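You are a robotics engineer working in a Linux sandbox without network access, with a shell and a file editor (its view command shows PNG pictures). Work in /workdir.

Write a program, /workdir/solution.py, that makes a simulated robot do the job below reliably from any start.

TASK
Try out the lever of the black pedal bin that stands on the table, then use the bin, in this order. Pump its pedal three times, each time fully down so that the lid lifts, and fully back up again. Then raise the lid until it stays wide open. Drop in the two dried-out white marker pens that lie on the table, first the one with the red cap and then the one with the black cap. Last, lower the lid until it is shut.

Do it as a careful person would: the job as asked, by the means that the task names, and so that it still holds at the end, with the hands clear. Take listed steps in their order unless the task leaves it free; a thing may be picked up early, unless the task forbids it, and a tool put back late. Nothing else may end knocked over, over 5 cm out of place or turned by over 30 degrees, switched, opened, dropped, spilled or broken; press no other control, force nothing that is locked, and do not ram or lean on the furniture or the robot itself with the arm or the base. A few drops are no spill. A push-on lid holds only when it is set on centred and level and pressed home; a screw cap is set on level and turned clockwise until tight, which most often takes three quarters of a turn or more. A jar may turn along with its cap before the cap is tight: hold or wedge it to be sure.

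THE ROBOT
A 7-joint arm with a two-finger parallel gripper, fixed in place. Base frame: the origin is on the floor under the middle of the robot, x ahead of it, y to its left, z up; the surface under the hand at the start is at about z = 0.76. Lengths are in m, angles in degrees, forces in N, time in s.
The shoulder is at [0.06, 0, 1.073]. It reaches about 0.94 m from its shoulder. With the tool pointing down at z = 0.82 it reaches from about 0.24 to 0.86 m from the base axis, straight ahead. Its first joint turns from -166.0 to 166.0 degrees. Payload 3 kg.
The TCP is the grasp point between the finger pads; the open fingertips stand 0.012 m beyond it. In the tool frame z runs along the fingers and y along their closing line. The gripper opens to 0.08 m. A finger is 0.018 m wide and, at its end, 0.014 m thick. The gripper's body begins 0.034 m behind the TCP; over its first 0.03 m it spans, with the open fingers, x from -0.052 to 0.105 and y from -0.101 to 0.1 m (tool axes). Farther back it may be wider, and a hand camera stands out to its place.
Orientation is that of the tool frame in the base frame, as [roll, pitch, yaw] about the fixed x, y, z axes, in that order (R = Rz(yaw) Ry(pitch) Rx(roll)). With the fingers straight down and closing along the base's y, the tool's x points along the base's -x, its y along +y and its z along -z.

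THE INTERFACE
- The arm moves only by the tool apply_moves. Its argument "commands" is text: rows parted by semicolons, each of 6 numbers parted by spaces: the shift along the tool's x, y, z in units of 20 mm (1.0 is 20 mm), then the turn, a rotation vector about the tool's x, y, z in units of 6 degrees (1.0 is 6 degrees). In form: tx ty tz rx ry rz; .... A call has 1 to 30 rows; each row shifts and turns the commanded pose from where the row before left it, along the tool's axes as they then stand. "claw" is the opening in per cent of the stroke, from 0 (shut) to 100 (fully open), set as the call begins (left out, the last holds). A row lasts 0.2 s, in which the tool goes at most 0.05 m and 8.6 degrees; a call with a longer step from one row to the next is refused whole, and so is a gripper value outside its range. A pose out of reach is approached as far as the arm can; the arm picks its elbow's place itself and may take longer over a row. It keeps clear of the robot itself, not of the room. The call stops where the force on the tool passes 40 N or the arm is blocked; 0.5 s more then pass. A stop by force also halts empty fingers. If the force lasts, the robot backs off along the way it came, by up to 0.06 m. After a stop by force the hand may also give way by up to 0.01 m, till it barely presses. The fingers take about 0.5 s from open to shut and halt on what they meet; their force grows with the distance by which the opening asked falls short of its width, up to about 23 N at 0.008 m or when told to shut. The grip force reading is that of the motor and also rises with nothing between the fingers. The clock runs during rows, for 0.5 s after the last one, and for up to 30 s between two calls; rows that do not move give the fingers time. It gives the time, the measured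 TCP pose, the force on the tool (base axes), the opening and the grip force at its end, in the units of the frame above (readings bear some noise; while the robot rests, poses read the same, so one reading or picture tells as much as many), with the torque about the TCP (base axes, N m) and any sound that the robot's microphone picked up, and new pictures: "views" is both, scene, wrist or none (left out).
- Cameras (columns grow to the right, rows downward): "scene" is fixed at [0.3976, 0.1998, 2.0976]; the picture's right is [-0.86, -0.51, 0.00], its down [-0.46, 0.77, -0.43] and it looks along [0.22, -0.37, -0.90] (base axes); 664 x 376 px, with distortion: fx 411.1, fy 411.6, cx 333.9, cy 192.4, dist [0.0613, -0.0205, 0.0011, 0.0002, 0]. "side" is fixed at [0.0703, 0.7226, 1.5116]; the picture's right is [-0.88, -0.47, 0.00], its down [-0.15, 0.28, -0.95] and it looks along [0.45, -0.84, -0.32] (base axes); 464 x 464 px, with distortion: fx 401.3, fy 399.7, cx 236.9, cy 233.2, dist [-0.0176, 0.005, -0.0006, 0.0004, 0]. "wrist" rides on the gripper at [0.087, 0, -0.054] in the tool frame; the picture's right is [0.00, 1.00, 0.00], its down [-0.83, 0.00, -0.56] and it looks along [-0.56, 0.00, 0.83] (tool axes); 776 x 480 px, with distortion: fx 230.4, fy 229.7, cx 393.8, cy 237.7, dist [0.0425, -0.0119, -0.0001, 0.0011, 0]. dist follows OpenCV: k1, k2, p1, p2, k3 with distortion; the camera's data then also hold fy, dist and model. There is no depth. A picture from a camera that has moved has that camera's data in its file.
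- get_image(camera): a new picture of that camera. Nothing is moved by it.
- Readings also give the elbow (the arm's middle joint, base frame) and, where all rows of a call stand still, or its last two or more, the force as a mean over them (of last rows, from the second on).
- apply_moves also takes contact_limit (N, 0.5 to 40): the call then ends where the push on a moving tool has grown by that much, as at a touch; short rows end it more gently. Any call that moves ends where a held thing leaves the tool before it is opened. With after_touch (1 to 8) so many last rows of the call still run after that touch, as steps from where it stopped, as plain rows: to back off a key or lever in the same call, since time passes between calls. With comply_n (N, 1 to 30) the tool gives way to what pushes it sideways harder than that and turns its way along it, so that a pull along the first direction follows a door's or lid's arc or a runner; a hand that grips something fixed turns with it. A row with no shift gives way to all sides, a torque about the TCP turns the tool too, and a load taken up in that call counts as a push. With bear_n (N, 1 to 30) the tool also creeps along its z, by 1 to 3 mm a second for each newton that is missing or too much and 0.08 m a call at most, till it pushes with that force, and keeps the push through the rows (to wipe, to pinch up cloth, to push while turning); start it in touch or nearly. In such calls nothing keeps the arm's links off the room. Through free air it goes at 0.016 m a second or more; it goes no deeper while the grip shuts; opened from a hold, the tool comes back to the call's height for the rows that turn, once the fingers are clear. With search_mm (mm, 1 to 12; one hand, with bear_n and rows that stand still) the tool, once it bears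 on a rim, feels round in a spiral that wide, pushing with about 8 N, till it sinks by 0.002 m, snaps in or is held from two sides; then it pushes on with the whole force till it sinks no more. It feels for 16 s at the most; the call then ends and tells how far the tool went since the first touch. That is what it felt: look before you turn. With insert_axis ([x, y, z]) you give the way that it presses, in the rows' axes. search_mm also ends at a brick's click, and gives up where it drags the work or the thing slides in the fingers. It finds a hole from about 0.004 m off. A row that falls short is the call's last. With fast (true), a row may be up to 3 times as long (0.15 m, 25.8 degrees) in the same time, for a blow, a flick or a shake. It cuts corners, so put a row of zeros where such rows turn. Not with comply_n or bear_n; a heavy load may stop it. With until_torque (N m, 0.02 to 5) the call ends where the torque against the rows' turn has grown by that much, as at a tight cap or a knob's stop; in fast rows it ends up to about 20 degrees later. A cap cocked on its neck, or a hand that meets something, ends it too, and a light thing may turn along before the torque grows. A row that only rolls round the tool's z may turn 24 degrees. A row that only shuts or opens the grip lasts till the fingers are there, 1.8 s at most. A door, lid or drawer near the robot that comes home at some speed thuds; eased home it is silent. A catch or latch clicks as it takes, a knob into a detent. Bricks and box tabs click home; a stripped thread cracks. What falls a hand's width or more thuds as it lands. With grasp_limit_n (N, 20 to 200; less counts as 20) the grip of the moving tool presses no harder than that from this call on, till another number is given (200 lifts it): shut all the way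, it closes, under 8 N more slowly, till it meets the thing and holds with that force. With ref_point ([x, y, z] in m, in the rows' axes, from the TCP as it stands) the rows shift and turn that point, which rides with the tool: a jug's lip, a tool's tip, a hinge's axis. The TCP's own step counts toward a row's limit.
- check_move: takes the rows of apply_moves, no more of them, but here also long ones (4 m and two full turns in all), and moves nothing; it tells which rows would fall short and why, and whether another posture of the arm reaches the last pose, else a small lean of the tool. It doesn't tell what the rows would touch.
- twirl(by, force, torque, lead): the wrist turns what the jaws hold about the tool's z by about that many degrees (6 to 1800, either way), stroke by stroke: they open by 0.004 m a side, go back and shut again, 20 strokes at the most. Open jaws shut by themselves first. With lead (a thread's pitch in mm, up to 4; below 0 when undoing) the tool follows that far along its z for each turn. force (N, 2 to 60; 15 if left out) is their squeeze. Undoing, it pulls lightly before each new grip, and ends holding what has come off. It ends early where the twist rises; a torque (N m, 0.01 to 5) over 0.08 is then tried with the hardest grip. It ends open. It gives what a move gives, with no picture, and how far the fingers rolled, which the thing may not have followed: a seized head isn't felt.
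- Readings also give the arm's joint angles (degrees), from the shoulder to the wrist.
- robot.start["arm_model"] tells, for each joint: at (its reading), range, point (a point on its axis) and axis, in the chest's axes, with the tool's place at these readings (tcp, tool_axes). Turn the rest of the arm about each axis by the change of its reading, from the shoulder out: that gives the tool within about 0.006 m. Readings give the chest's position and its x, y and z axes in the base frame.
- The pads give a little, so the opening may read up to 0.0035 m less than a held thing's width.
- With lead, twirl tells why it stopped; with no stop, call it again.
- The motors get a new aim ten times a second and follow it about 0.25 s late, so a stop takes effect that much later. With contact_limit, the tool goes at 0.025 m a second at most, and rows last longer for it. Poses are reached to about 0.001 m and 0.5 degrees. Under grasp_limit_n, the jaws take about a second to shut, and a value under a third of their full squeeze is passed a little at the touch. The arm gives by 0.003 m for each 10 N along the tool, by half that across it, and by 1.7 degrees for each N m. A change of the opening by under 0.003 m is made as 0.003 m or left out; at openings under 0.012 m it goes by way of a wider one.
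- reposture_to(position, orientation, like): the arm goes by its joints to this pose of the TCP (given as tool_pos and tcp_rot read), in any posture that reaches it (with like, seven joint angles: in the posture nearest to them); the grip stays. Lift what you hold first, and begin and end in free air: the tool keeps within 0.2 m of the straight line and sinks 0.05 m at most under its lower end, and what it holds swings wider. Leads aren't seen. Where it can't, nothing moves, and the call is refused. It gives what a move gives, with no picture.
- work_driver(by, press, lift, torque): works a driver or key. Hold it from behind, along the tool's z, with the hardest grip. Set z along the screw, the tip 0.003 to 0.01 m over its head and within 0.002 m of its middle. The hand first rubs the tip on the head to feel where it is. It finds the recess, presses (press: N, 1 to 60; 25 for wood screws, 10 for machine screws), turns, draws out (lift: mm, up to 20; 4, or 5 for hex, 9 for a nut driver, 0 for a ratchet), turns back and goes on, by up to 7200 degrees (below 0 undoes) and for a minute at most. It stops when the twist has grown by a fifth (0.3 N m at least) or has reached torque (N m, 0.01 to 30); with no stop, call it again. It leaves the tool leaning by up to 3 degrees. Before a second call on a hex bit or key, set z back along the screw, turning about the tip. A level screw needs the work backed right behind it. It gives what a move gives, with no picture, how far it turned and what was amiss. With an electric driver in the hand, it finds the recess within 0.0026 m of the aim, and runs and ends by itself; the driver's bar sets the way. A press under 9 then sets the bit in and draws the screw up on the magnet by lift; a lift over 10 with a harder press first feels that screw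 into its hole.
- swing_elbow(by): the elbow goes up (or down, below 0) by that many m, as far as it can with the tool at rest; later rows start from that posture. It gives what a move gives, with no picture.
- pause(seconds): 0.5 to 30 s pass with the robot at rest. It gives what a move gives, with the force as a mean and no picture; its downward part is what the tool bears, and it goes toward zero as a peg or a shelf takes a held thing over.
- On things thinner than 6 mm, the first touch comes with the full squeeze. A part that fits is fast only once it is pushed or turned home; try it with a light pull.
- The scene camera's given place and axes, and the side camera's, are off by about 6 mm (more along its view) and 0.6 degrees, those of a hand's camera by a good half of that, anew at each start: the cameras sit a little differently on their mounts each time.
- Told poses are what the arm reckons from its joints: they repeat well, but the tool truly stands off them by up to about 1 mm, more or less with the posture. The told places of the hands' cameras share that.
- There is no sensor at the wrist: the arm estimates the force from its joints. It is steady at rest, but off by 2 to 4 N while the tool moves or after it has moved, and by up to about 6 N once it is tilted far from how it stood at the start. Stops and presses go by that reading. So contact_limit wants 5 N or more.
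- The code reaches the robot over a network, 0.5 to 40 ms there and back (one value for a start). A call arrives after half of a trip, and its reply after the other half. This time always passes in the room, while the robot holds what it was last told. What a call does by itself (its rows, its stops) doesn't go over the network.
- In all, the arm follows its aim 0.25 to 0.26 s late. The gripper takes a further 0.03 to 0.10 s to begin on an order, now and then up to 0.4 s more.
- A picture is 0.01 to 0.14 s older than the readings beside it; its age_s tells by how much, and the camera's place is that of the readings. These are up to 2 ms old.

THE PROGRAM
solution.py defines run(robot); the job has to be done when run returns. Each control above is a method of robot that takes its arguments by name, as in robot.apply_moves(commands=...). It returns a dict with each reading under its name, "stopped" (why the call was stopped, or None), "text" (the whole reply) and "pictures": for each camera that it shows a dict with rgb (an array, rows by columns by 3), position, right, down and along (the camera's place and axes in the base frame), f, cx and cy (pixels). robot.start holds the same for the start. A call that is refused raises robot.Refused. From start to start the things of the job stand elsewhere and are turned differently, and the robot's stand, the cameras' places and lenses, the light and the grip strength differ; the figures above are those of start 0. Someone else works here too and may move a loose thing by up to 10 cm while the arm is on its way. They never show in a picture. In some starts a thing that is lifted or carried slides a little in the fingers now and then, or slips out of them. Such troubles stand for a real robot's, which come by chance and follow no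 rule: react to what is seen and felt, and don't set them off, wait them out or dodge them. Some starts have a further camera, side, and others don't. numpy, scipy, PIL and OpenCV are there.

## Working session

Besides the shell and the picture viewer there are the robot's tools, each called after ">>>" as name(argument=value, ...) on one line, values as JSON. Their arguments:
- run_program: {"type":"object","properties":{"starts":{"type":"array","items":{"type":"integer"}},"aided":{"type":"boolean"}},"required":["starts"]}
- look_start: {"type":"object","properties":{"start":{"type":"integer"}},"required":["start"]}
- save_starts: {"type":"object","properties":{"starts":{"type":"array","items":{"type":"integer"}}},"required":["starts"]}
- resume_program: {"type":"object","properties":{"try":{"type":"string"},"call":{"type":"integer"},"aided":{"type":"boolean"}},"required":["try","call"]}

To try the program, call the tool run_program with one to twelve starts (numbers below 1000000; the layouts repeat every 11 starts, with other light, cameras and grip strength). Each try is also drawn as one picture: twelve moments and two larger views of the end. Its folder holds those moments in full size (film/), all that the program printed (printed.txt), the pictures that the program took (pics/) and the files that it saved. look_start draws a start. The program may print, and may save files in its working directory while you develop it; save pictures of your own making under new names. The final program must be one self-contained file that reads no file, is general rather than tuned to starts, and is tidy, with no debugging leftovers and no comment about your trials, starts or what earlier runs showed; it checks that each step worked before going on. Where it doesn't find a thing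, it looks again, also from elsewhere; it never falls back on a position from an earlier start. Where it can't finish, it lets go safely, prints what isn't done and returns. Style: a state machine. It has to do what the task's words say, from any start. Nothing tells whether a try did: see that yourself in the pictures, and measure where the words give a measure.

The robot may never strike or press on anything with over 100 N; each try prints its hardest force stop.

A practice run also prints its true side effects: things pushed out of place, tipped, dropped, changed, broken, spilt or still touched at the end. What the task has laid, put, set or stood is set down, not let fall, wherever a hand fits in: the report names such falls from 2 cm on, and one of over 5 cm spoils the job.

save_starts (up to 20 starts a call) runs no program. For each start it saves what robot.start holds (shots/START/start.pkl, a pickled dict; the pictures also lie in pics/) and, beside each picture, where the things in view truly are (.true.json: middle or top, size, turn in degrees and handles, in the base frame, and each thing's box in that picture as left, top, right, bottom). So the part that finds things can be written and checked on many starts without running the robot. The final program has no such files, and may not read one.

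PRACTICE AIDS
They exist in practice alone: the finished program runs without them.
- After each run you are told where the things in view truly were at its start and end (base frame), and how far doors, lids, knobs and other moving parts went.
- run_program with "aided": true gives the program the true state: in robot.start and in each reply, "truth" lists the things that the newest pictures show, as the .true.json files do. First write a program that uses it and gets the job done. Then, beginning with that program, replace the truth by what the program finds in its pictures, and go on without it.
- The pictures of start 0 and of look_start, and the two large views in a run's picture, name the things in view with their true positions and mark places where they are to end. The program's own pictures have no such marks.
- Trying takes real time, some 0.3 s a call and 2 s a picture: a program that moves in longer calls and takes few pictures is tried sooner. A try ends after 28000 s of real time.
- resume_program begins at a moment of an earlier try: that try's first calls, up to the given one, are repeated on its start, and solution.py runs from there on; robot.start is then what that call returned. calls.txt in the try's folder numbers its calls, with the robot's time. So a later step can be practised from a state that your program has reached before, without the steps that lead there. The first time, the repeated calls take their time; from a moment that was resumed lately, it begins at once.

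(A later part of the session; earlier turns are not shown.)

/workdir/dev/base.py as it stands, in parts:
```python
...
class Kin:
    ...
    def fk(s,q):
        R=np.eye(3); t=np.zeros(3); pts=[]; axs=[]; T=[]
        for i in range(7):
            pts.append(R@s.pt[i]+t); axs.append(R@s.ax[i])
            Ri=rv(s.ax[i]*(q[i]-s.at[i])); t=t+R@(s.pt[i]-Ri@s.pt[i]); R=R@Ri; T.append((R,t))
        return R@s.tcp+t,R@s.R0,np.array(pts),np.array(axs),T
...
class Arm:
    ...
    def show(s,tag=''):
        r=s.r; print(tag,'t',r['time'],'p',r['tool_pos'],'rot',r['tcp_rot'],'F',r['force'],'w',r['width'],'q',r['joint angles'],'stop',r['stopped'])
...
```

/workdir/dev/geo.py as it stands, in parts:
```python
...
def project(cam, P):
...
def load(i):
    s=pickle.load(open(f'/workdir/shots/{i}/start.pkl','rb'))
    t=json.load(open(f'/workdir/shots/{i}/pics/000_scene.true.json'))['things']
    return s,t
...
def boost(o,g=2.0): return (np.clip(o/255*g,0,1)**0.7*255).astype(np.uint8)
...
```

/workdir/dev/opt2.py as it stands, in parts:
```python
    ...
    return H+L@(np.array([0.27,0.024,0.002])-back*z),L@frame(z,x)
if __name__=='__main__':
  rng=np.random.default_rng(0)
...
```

>>> run_program(starts=[0], aided=true)

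```text
start 0: the program ran to its end; ended at 71 s after 57 calls; force stops 0; side effects: none; picture: runs/005_start0/film.png
truly, at the start (base frame, m): pedal middle [0.754, 0.1, 0.799], turned to -0.0 degrees (shut 0.0, open 6.0); pedal bin lid middle [0.754, -0.049, 1.123], turned to -0.0 degrees (shut 0.0, open 94.0); marker pen middle [0.588, -0.134, 0.769], turned -104.0 degrees; pedal bin middle [0.754, -0.05, 0.932], turned 180.0 degrees; marker pen middle [0.411, -0.084, 0.769], turned -136.0 degrees
truly, at the end (base frame, m): pedal middle [0.753, 0.1, 0.799], turned to -0.0 degrees (shut 0.0, open 6.0); pedal bin lid middle [0.754, -0.049, 1.123], turned to -0.0 degrees (shut 0.0, open 94.0); marker pen middle [0.588, -0.134, 0.769], turned -104.0 degrees; pedal bin middle [0.754, -0.05, 0.932], turned -180.0 degrees; marker pen middle [0.411, -0.084, 0.769], turned -136.0 degrees; spare tub middle [0.73, 0.29, 0.819], turned -90.0 degrees; concrete weight middle [0.436, 0.111, 0.786], turned -90.0 degrees
truly, parts that move: pedal turns from 0 (shut) to 6 (open) degrees: -0 at the start, -0 to -0 on the way, -0 at the end; pedal bin lid turns from 0 (shut) to 94 (open) degrees: -0 at the start, -0 to 94 on the way, -0 at the end
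 ({'pedal': -0.0, 'pedal bin lid': 54.3, 'pedal bin': [0.754, -0.05, 0.932]}, [])
48 t 56.4 p [0.7336, 0.0033, 1.3115] rot [-123.6, 36.4, -138.2] F [3.2, 2.1, -0.5] w 0.0133 q [16.2, -2.8, -13.6, 106.8, -61.9, 30.2, 23.2] stop None
     ({'pedal': -0.0, 'pedal bin lid': 46.7, 'pedal bin': [0.754, -0.05, 0.932]}, [])
40 t 57.5 p [0.7341, 0.0309, 1.283] rot [-116.8, 30.5, -134.6] F [2.1, 0.8, -1.9] w 0.0133 q [17.6, -1.4, -11.0, 108.2, -74.2, 35.0, 30.3] stop None
     ({'pedal': -0.0, 'pedal bin lid': 38.3, 'pedal bin': [0.754, -0.05, 0.932]}, [])
32 t 58.6 p [0.7339, 0.0532, 1.2548] rot [-110.7, 25.5, -131.6] F [1.8, 1.3, -2.9] w 0.0133 q [19.1, 0.3, -9.0, 109.8, -84.7, 40.0, 36.4] stop None
     ({'pedal': -0.0, 'pedal bin lid': 30.6, 'pedal bin': [0.754, -0.05, 0.932]}, [])
24 t 59.8 p [0.7338, 0.071, 1.2204] rot [-104.9, 19.0, -129.4] F [0.9, 1.8, 0.0] w 0.0133 q [20.7, 2.8, -7.4, 111.7, -93.6, 45.9, 40.1] stop None
     ({'pedal': -0.0, 'pedal bin lid': 22.5, 'pedal bin': [0.754, -0.05, 0.932]}, [])
16 t 60.9 p [0.734, 0.0834, 1.1847] rot [-99.8, 12.4, -128.0] F [1.1, 1.3, 0.0] w 0.0133 q [22.3, 5.9, -6.3, 113.5, -100.7, 52.0, 42.5] stop None
     ({'pedal': -0.0, 'pedal bin lid': 14.5, 'pedal bin': [0.754, -0.05, 0.932]}, [])
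8 t 62.1 p [0.7341, 0.0925, 1.1494] rot [-95.1, 6.5, -127.2] F [0.8, 0.2, -0.3] w 0.0133 q [23.8, 9.5, -5.7, 115.1, -106.5, 57.9, 44.5] stop None
     ({'pedal': -0.0, 'pedal bin lid': 6.7, 'pedal bin': [0.754, -0.05, 0.932]}, [])
4 t 64.2 p [0.7336, 0.0944, 1.1292] rot [-92.3, 3.3, -127.3] F [2.9, 1.6, -0.2] w 0.0133 q [24.6, 11.8, -5.6, 115.9, -109.5, 61.7, 45.5] stop None
     ({'pedal': -0.0, 'pedal bin lid': 2.4, 'pedal bin': [0.754, -0.05, 0.932]}, [])
2 t 65.3 p [0.7341, 0.0946, 1.1204] rot [-91.4, 1.8, -127.2] F [1.3, 1.9, -0.1] w 0.0133 q [24.8, 12.8, -5.6, 116.1, -110.6, 62.9, 45.6] stop None
     ({'pedal': -0.0, 'pedal bin lid': 0.6, 'pedal bin': [0.754, -0.05, 0.932]}, [': thud'])
0 t 66.6 p [0.7341, 0.0951, 1.111] rot [-90.0, -0.4, -126.8] F [2.2, 0.7, 1.8] w 0.0133 q [25.1, 13.8, -5.7, 116.6, -112.5, 64.1, 45.6] stop None
     ({'pedal': -0.0, 'pedal bin lid': -0.0, 'pedal bin': [0.754, -0.05, 0.932]}, [])
-1 t 67.6 p [0.7343, 0.0946, 1.109] rot [-89.1, -0.6, -127.3] F [0.6, 0.7, 6.5] w 0.0144 q [25.3, 14.5, -5.7, 116.5, -112.7, 65.5, 45.9] stop None
     ({'pedal': -0.0, 'pedal bin lid': -0.0, 'pedal bin': [0.754, -0.05, 0.932]}, [])
({'pedal': -0.0, 'pedal bin lid': -0.0, 'pedal bin': [0.754, -0.05, 0.932]}, [])
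```

```bash
cd /workdir; cat $(ls -d runs/* | tail -1)/printed.txt | sed "s/'pedal bin': \[0.754, -0.05, 0.932\]//; s/stop None//" | cut -c1-200 | head -64
```

```text
rep t 3.2 p [0.6545, 0.1557, 1.161] rot [-90.0, 0.0, -127.1] F [3.0, 0.1, 0.6] w 0.08 q [-2.3, 2.7, 33.0, 125.3, -105.0, 73.5, 39.4] 
time: 3.2
tool_pos: [0.6545, 0.1557, 1.161]
tcp_rot: [-90.0, 0.0, -127.1]
force: [3.0, 0.1, 0.6]
wrist_torque: [0.26, 0.12, -0.25]
width: 0.08
finger_force: 0.1
joint angles: [-2.3, 2.7, 33.0, 125.3, -105.0, 73.5, 39.4]
elbow: [0.146, 0.042, 1.3851]
chest position: [0.0001, 0.0, 1.0732]
chest axes: [[1.0, 0.0001, 0.0], [-0.0001, 1.0, 0.0], [0.0, 0.0, 1.0]]
pre t 4.1 p [0.6936, 0.125, 1.1116] rot [-89.9, 0.1, -127.1] F [1.9, 2.1, 0.2] w 0.0363 q [-3.6, 11.3, 30.1, 122.5, -112.6, 74.2, 44.3] 
in t 6.7 p [0.7347, 0.0944, 1.1107] rot [-90.0, 0.1, -127.1] F [0.6, 2.1, -0.7] w 0.0363 q [-5.5, 15.5, 27.4, 117.0, -116.7, 70.7, 43.5] 
cage t 8.1 p [0.7346, 0.0943, 1.1107] rot [-90.0, 0.1, -126.6] F [0.4, 2.4, -1.5] w 0.0133 q [-5.6, 15.2, 27.4, 117.3, -117.1, 70.2, 43.7] 
3 t 8.9 p [0.7338, 0.0954, 1.1243] rot [-92.0, 1.9, -127.1] F [2.2, 1.7, -2.6] w 0.0133 q [-6.2, 13.6, 27.8, 116.5, -114.0, 67.8, 42.9] 
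     ({'pedal': -0.0, 'pedal bin lid': 1.4, }, [])
6 t 9.8 p [0.7342, 0.0934, 1.1394] rot [-93.7, 5.1, -127.2] F [2.1, 2.8, -1.3] w 0.0133 q [-7.1, 11.7, 27.9, 115.9, -111.6, 64.7, 43.6] 
     ({'pedal': -0.0, 'pedal bin lid': 4.6, }, [])
12 t 10.8 p [0.7335, 0.0887, 1.1673] rot [-97.1, 9.2, -127.7] F [3.1, 1.7, -2.7] w 0.0133 q [-8.6, 8.4, 27.7, 114.7, -106.5, 59.2, 42.7] 
     ({'pedal': -0.0, 'pedal bin lid': 10.6, }, [])
20 t 11.9 p [0.7337, 0.0779, 1.2036] rot [-102.4, 16.0, -128.9] F [2.5, 3.8, -2.4] w 0.0133 q [-10.8, 4.6, 26.8, 112.7, -98.6, 51.3, 41.3] 
     ({'pedal': -0.0, 'pedal bin lid': 18.6, }, [])
28 t 13.1 p [0.7342, 0.0622, 1.2369] rot [-107.7, 22.1, -130.1] F [2.1, 2.7, -2.9] w 0.0133 q [-13.1, 1.6, 25.1, 110.9, -90.2, 43.3, 38.4] 
     ({'pedal': -0.0, 'pedal bin lid': 26.4, }, [])
36 t 14.2 p [0.7339, 0.0411, 1.27] rot [-113.8, 28.2, -133.1] F [2.5, 2.8, -3.3] w 0.0133 q [-15.0, -0.8, 22.9, 109.0, -79.1, 37.0, 33.4] 
     ({'pedal': -0.0, 'pedal bin lid': 34.8, }, [])
44 t 15.4 p [0.7346, 0.0188, 1.2976] rot [-120.0, 33.4, -136.3] F [2.7, 2.8, -3.2] w 0.0133 q [-16.5, -2.2, 20.5, 107.5, -67.1, 31.7, 26.6] 
     ({'pedal': -0.0, 'pedal bin lid': 42.3, }, [])
52 t 16.6 p [0.7331, -0.0106, 1.3229] rot [-128.0, 39.3, -141.0] F [1.8, 3.0, -2.1] w 0.0133 q [-17.6, -3.4, 17.4, 106.6, -51.3, 27.0, 17.3] 
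     ({'pedal': -0.0, 'pedal bin lid': 50.5, }, [])
60 t 17.7 p [0.7346, -0.0413, 1.344] rot [-135.9, 43.5, -146.1] F [2.5, 3.0, -2.2] w 0.0133 q [-17.8, -3.4, 14.4, 104.9, -35.3, 25.2, 6.3] 
     ({'pedal': -0.0, 'pedal bin lid': 58.4, }, [])
68 t 18.9 p [0.7334, -0.0766, 1.3595] rot [-146.3, 47.9, -153.9] F [4.4, 4.0, -1.1] w 0.0133 q [-17.6, -3.1, 11.1, 103.2, -17.6, 25.2, -4.9] 
     ({'pedal': -0.0, 'pedal bin lid': 66.6, }, [])
74 t 19.9 p [0.734, -0.1018, 1.3698] rot [-154.6, 50.3, -159.9] F [2.6, 3.2, -1.7] w 0.0133 q [-17.6, -2.2, 9.0, 100.6, -5.0, 27.0, -13.1] 
     ({'pedal': -0.0, 'pedal bin lid': 72.4, }, [])
80 t 20.9 p [0.7337, -0.1302, 1.3748] rot [-163.7, 51.8, -167.0] F [2.7, 2.1, -1.7] w 0.0133 q [-18.3, -1.1, 7.1, 97.8, 6.4, 29.9, -20.1] 
     ({'pedal': -0.0, 'pedal bin lid': 78.5, }, [])
84 t 21.8 p [0.7345, -0.1485, 1.378] rot [-169.9, 52.7, -171.9] F [1.1, 0.9, -1.5] w 0.0133 q [-19.1, 0.0, 6.0, 95.6, 12.9, 32.0, -23.7] 
     ({'pedal': -0.0, 'pedal bin lid': 82.5, }, [])
88 t 22.8 p [0.7338, -0.1673, 1.3783] rot [-176.2, 52.9, -177.0] F [1.0, 2.8, -1.7] w 0.0133 q [-20.1, 1.1, 5.0, 93.5, 18.9, 34.6, -26.8] 
     ({'pedal': -0.0, 'pedal bin lid': 86.5, }, [])
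91 t 23.5 p [0.7342, -0.1816, 1.3794] rot [177.7, 53.0, 178.3] F [2.3, 1.5, -1.7] w 0.0133 q [-21.0, 2.3, 4.2, 91.4, 23.9, 37.2, -28.9] 
     ({'pedal': -0.0, 'pedal bin lid': 89.8, }, [])
94 t 24.3 p [0.7338, -0.1957, 1.3787] rot [173.5, 52.8, 174.5] F [2.5, 1.2, -1.3] w 0.0133 q [-21.9, 3.2, 3.5, 89.9, 27.0, 38.9, -29.9] 
     ({'pedal': -0.0, 'pedal bin lid': 93.2, }, [])
96 t 25.0 p [0.7337, -0.2035, 1.3775] rot [170.0, 52.5, 172.4] F [0.4, 5.2, -0.8] w 0.0137 q [-22.7, 4.0, 3.2, 88.7, 30.2, 40.9, -31.6] 
     ({'pedal': -0.0, 'pedal bin lid': 94.0, }, [])
({'pedal': -0.0, 'pedal bin lid': 94.0, }, [])
out t 28.1 p [0.6701, -0.1994, 1.4257] rot [173.7, 53.0, 174.7] F [2.9, -0.6, -1.5] w 0.048 q [-23.2, -6.1, 1.6, 94.1, 28.0, 44.9, -30.9] 
({'pedal': -0.0, 'pedal bin lid': 94.0, }, [])
look t 35.7 p [0.6812, -0.0023, 1.233] rot [-173.6, -16.6, 174.3] F [0.8, 0.5, -0.9] w 0.048 q [-9.5, 34.0, 21.5, 44.7, -15.7, 120.4, 9.3] 
({'pedal': -0.0, 'pedal bin lid': 94.0, }, [])
look t 36.8 p [0.6897, -0.0034, 1.2277] rot [-173.6, -18.0, 174.3] F [0.8, 0.3, 0.0] w 0.048 q [-4.8, 43.9, 19.3, 27.5, -18.2, 128.4, 7.1] 
({'pedal': -0.0, 'pedal bin lid': 94.0, }, [])
look t 39.5 p [0.5007, 0.0699, 1.2715] rot [-141.9, 33.1, -177.9] F [1.9, 2.4, -1.9] w 0.048 q [-19.1, -37.6, 33.5, 131.0, -27.1, 61.6, 31.0] 
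({'pedal': -0.0, 'pedal bin lid': 94.0, }, [])
in t 46.8 p [0.7333, -0.1964, 1.38] rot [173.2, 53.0, 174.6] F [2.1, -1.1, 0.3] w 0.048 q [10.1, 3.8, -30.0, 89.5, 31.1, 40.0, -32.3] 
91 t 48.8 p [0.7342, -0.1817, 1.379] rot [177.9, 53.1, 178.2] F [2.0, -0.6, -1.6] w 0.0133 q [11.6, 2.5, -29.2, 91.5, 26.0, 37.3, -30.0] 
     ({'pedal': -0.0, 'pedal bin lid': 90.8, }, [])
88 t 49.6 p [0.734, -0.1672, 1.3788] rot [-176.1, 53.1, -177.0] F [0.6, -0.7, -1.8] w 0.0133 q [12.9, 1.2, -28.4, 93.5, 20.1, 34.5, -27.4] 
     ({'pedal': -0.0, 'pedal bin lid': 88.0, }, [])
85 t 50.3 p [0.7342, -0.1537, 1.3775] rot [-172.4, 52.7, -174.1] F [1.0, 0.2, -1.3] w 0.0133 q [13.8, 0.3, -27.6, 95.0, 15.2, 33.0, -24.5] 
```

```bash
cd /workdir; cat runs/005_start0/printed.txt | grep -a "lid" | sed -n 22,32p | cut -c1-80; ls runs/005_start0/pics | grep png | grep -v scene | tr '\n' ' '; cd dev; cat > mont.py <<'EOF'
import sys,cv2,numpy as np
from geo import boost
def mont(fs,cols,out='../view/a.png',g=1.5,scale=1.0):
    ims=[boost(cv2.imread(f),g) if isinstance(f,str) else f for f in fs]
    if scale!=1: ims=[cv2.resize(i,None,fx=scale,fy=scale,interpolation=cv2.INTER_AREA if scale<1 else cv2.INTER_CUBIC) for i in ims]
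    h=max(i.shape[0] for i in ims); w=max(i.shape[1] for i in ims)
    ims=[np.pad(i,((0,h-i.shape[0]),(0,w-i.shape[1]),(0,0))) for i in ims]
    for i,f in zip(ims,fs):
        if isinstance(f,str): cv2.putText(i,f.split('runs/')[-1].replace('/pics/',' '),(5,18),0,0.5,(0,0,255),1)
    while len(ims)%cols: ims.append(np.zeros_like(ims[0]))
    cv2.imwrite(out,np.vstack([np.hstack(ims[k:k+cols]) for k in range(0,len(ims),cols)]))
if __name__=='__main__':
    import glob
    d=glob.glob(f'/workdir/runs/{int(sys.argv[1]):03d}_*')[0]
    mont([f'{d}/pics/{n}.png' for n in sys.argv[4:]],int(sys.argv[2]),'/workdir/view/a.png',scale=float(sys.argv[3]))
EOF
```

```text
({'pedal': -0.0, 'pedal bin lid': 94.0, 'pedal bin': [0.754, -0.05, 0.932]}, [])
     ({'pedal': -0.0, 'pedal bin lid': 90.8, 'pedal bin': [0.754, -0.05, 0.932]}
     ({'pedal': -0.0, 'pedal bin lid': 88.0, 'pedal bin': [0.754, -0.05, 0.932]}
     ({'pedal': -0.0, 'pedal bin lid': 85.0, 'pedal bin': [0.754, -0.05, 0.932]}
     ({'pedal': -0.0, 'pedal bin lid': 82.0, 'pedal bin': [0.754, -0.05, 0.932]}
     ({'pedal': -0.0, 'pedal bin lid': 77.9, 'pedal bin': [0.754, -0.05, 0.932]}
     ({'pedal': -0.0, 'pedal bin lid': 70.9, 'pedal bin': [0.754, -0.05, 0.932]}
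     ({'pedal': -0.0, 'pedal bin lid': 62.4, 'pedal bin': [0.754, -0.05, 0.932]}
     ({'pedal': -0.0, 'pedal bin lid': 54.3, 'pedal bin': [0.754, -0.05, 0.932]}
     ({'pedal': -0.0, 'pedal bin lid': 46.7, 'pedal bin': [0.754, -0.05, 0.932]}
     ({'pedal': -0.0, 'pedal bin lid': 38.3, 'pedal bin': [0.754, -0.05, 0.932]}
000_side.png 000_wrist.png 002_wrist.png 003_wrist.png 004_side.png 005_wrist.png 006_wrist.png 007_wrist.png 008_wrist.png 009_wrist.png 010_wrist.png 011_wrist.png 012_wrist.png 013_wrist.png 014_wrist.png 015_wrist.png 016_wrist.png 017_wrist.png 018_wrist.png 019_wrist.png 020_wrist.png 021_wrist.png 022_wrist.png 023_side.png 025_wrist.png 026_wrist.png 027_side.png 031_wrist.png 032_wrist.png 033_wrist.png 059_wrist.png 
```

```bash
cd /workdir/dev; python3 mont.py 5 3 0.85 002_wrist 003_wrist 005_wrist 013_wrist 026_wrist 031_wrist 032_wrist 033_wrist 027_side 004_side 026_scene 013_scene
```

```text
(no output)
```

View /workdir/view/a.png

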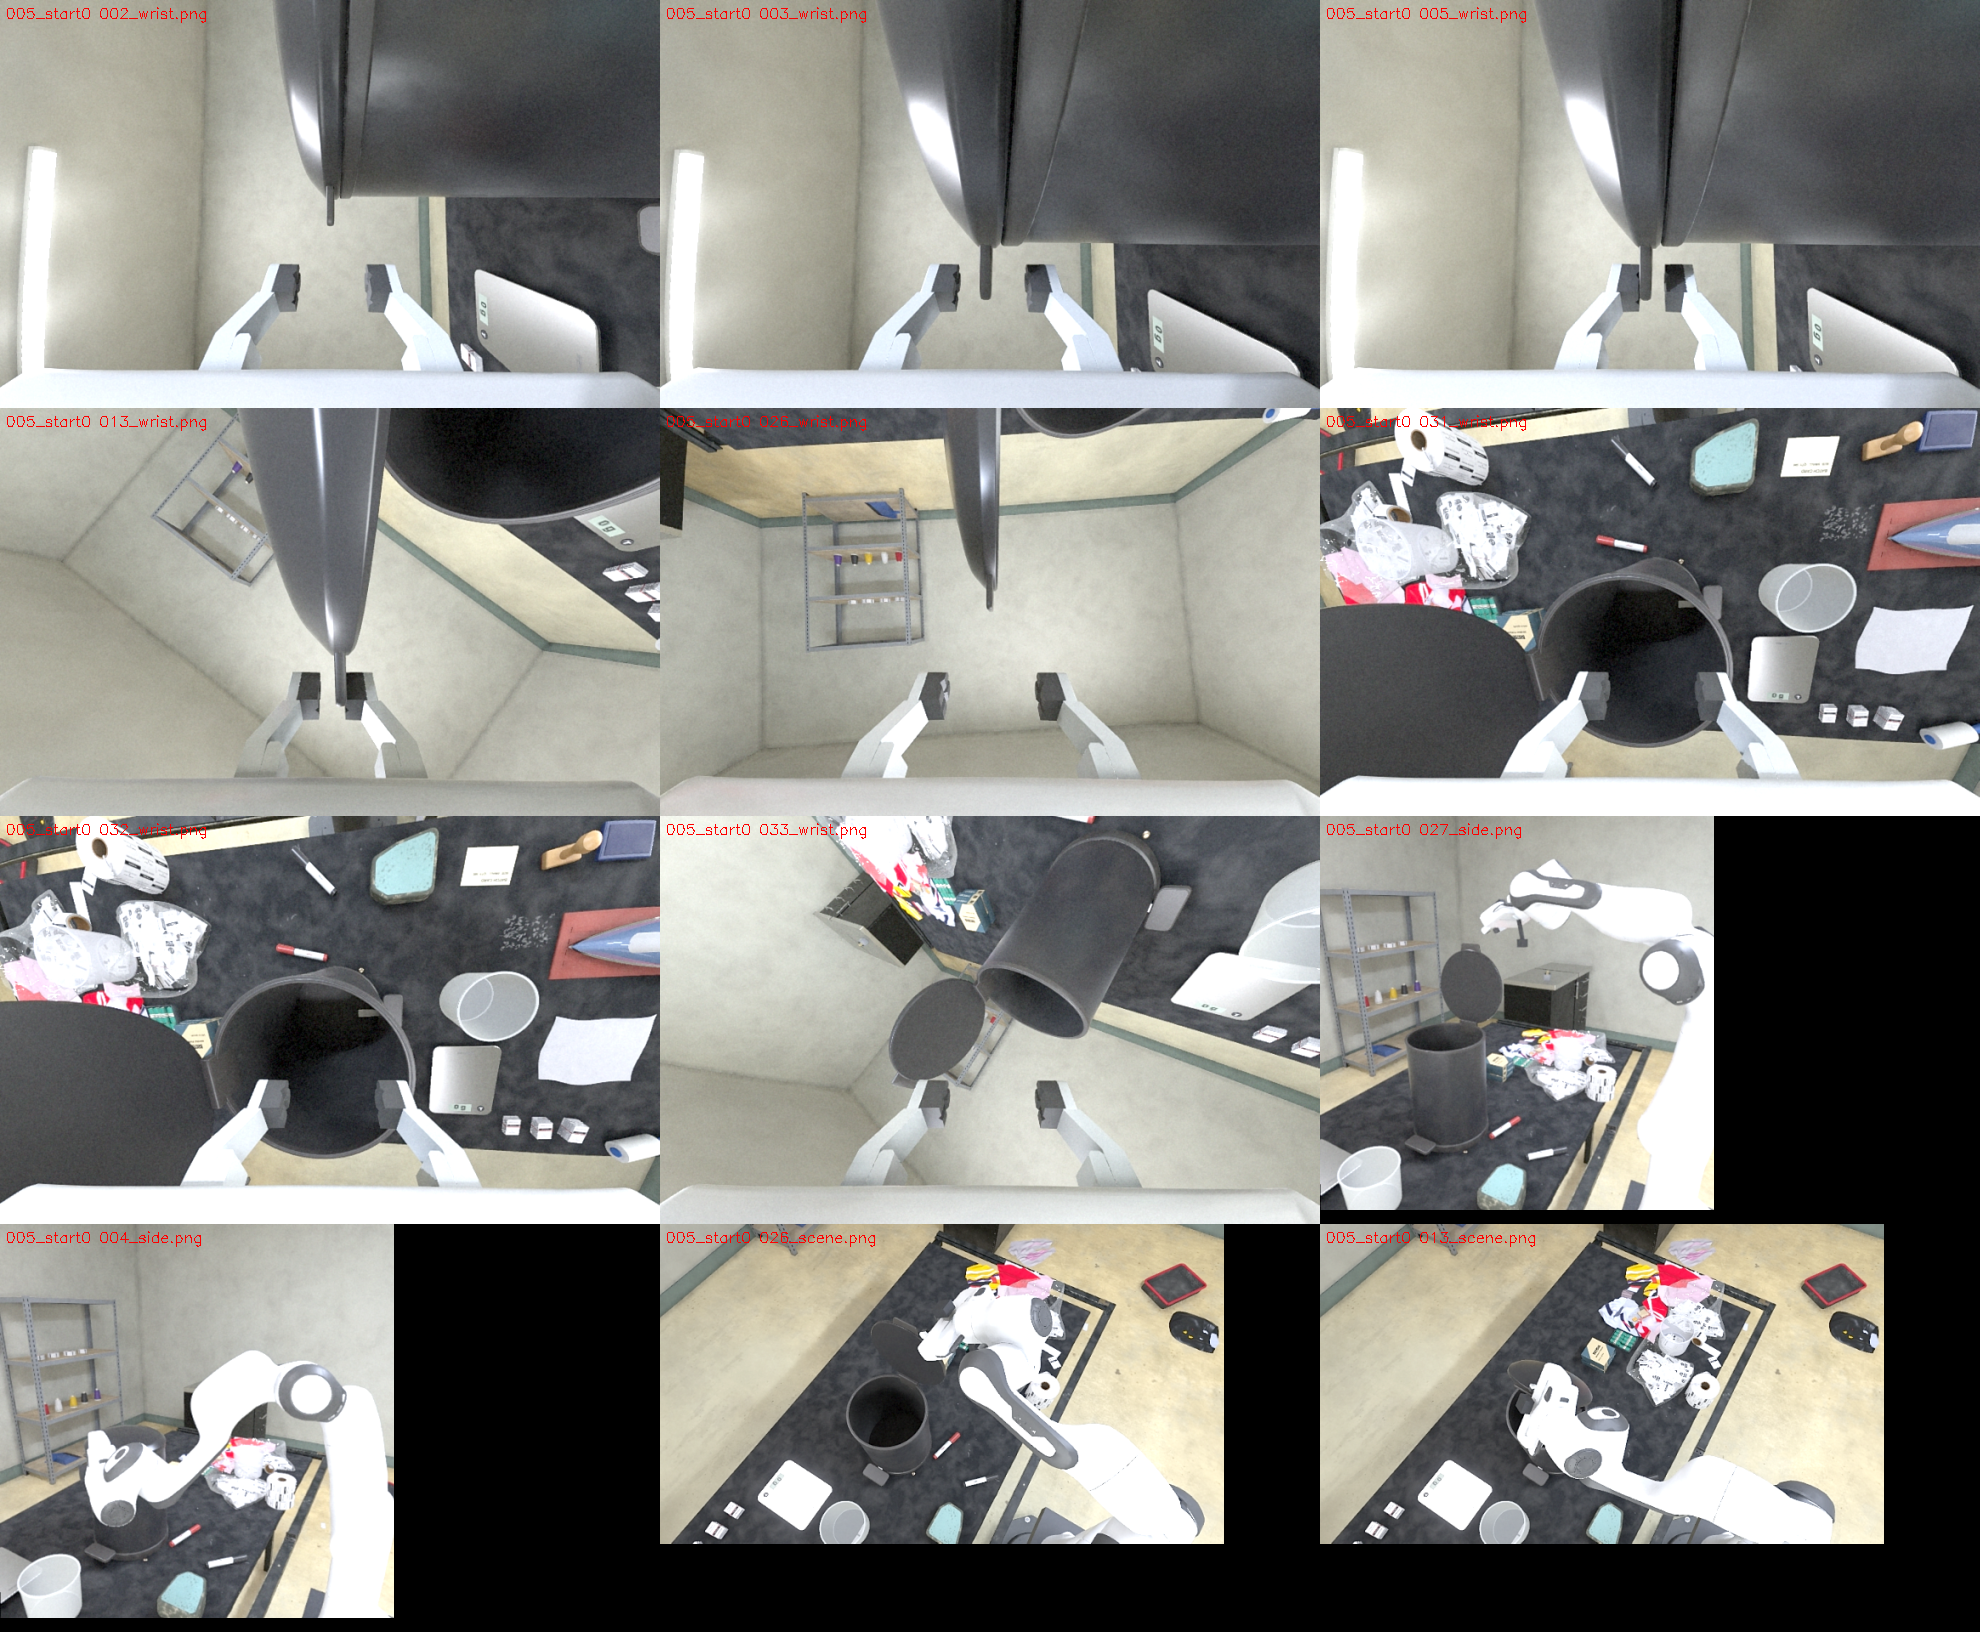

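```bash
cd /workdir/dev; python3 -c "
from geo import *; from mont import mont
ims=[]
for i,c in ((4,'side'),(10,'side'),(2,'wrist'),(9,'scene'),(4,'scene'),(7,'wrist')):
    s,t=load(i); cam=s['pictures'][c]; im=boost(cam['rgb'],1.3)[...,::-1].copy()
    for x in np.arange(-0.3,0.21,0.1):
        for y in np.arange(-0.2,0.21,0.1):
            u=project(cam,[x,y,0.74]); cv2.circle(im,tuple(int(v) for v in u),3 if abs(x)+abs(y)<1e-6 else 1,(0,255,0) if x>-0.01 else (0,0,255),-1)
    ims.append(im)
mont(ims,3,scale=0.85)
"
```

```text
(no output)
```

View /workdir/view/a.png

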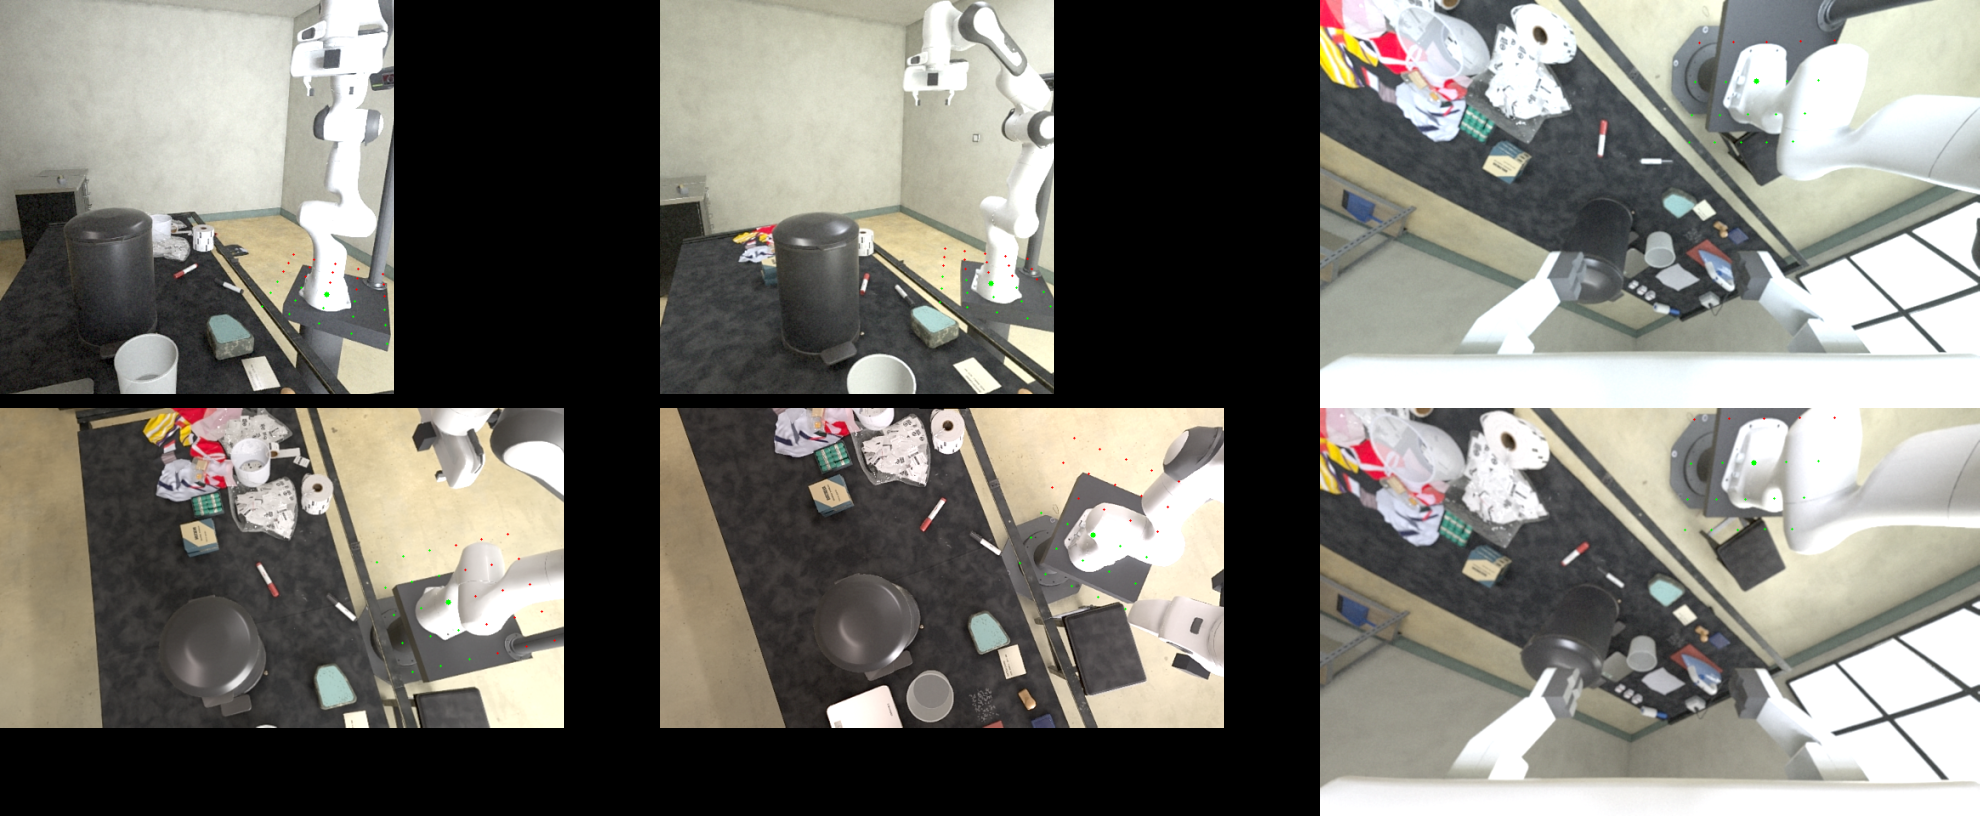

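```bash
cd /workdir/dev; cat > ex5.py <<'EOF'
def run(robot):
    A=Arm(robot); K=Kin(robot.start)
    q=np.radians([20,0,30,110,-100,70,-170]); p,R=K.fk(q)[:2]
    A.r=robot.reposture_to(position=list(p),orientation=list(Rot.from_matrix(R).as_euler('xyz',degrees=True)),like=list(np.degrees(q))); A.show('rep'); print(p)
EOF
cat base.py ex5.py > ../solution.py
```

```text
(no output)
```

>>> run_program(starts=[0], aided=true)

```text
start 0: the program ran to its end; ended at 5 s after 1 calls; force stops 0; side effects: none; picture: runs/006_start0/film.png
truly, at the start (base frame, m): pedal middle [0.754, 0.1, 0.799], turned to -0.0 degrees (shut 0.0, open 6.0); pedal bin lid middle [0.754, -0.049, 1.123], turned to -0.0 degrees (shut 0.0, open 94.0); marker pen middle [0.588, -0.134, 0.769], turned -104.0 degrees; pedal bin middle [0.754, -0.05, 0.932], turned 180.0 degrees; marker pen middle [0.411, -0.084, 0.769], turned -136.0 degrees
truly, at the end (base frame, m): pedal middle [0.754, 0.1, 0.799], turned to -0.0 degrees (shut 0.0, open 6.0); pedal bin lid middle [0.754, -0.049, 1.123], turned to -0.0 degrees (shut 0.0, open 94.0); marker pen middle [0.588, -0.134, 0.769], turned -104.0 degrees; pedal bin middle [0.754, -0.05, 0.932], turned 180.0 degrees; marker pen middle [0.411, -0.084, 0.769], turned -136.0 degrees
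truly, parts that move: pedal turns from 0 (shut) to 6 (open) degrees: -0 at the start, -0 to -0 on the way, -0 at the end; pedal bin lid turns from 0 (shut) to 94 (open) degrees: -0 at the start, -0 to -0 on the way, -0 at the end
rep t 4.6 p [0.5862, 0.3752, 1.3096] rot [87.6, 12.2, 71.7] F [3.3, 0.6, -1.5] w 0.08 q [23.3, 0.0, 26.8, 110.1, -100.3, 70.2, -169.8] stop None
[0.58635302 0.37487449 1.30958999]
```

```bash
cd /workdir; ls runs/006_start0/film; cp runs/006_start0/film.png view/a.png
```

```text
00_0s.png
01_0s.png
02_0s.png
03_0s.png
04_0s.png
05_0s.png
06_5s.png
07_5s.png
08_5s.png
09_5s.png
10_5s.png
11_5s.png
```

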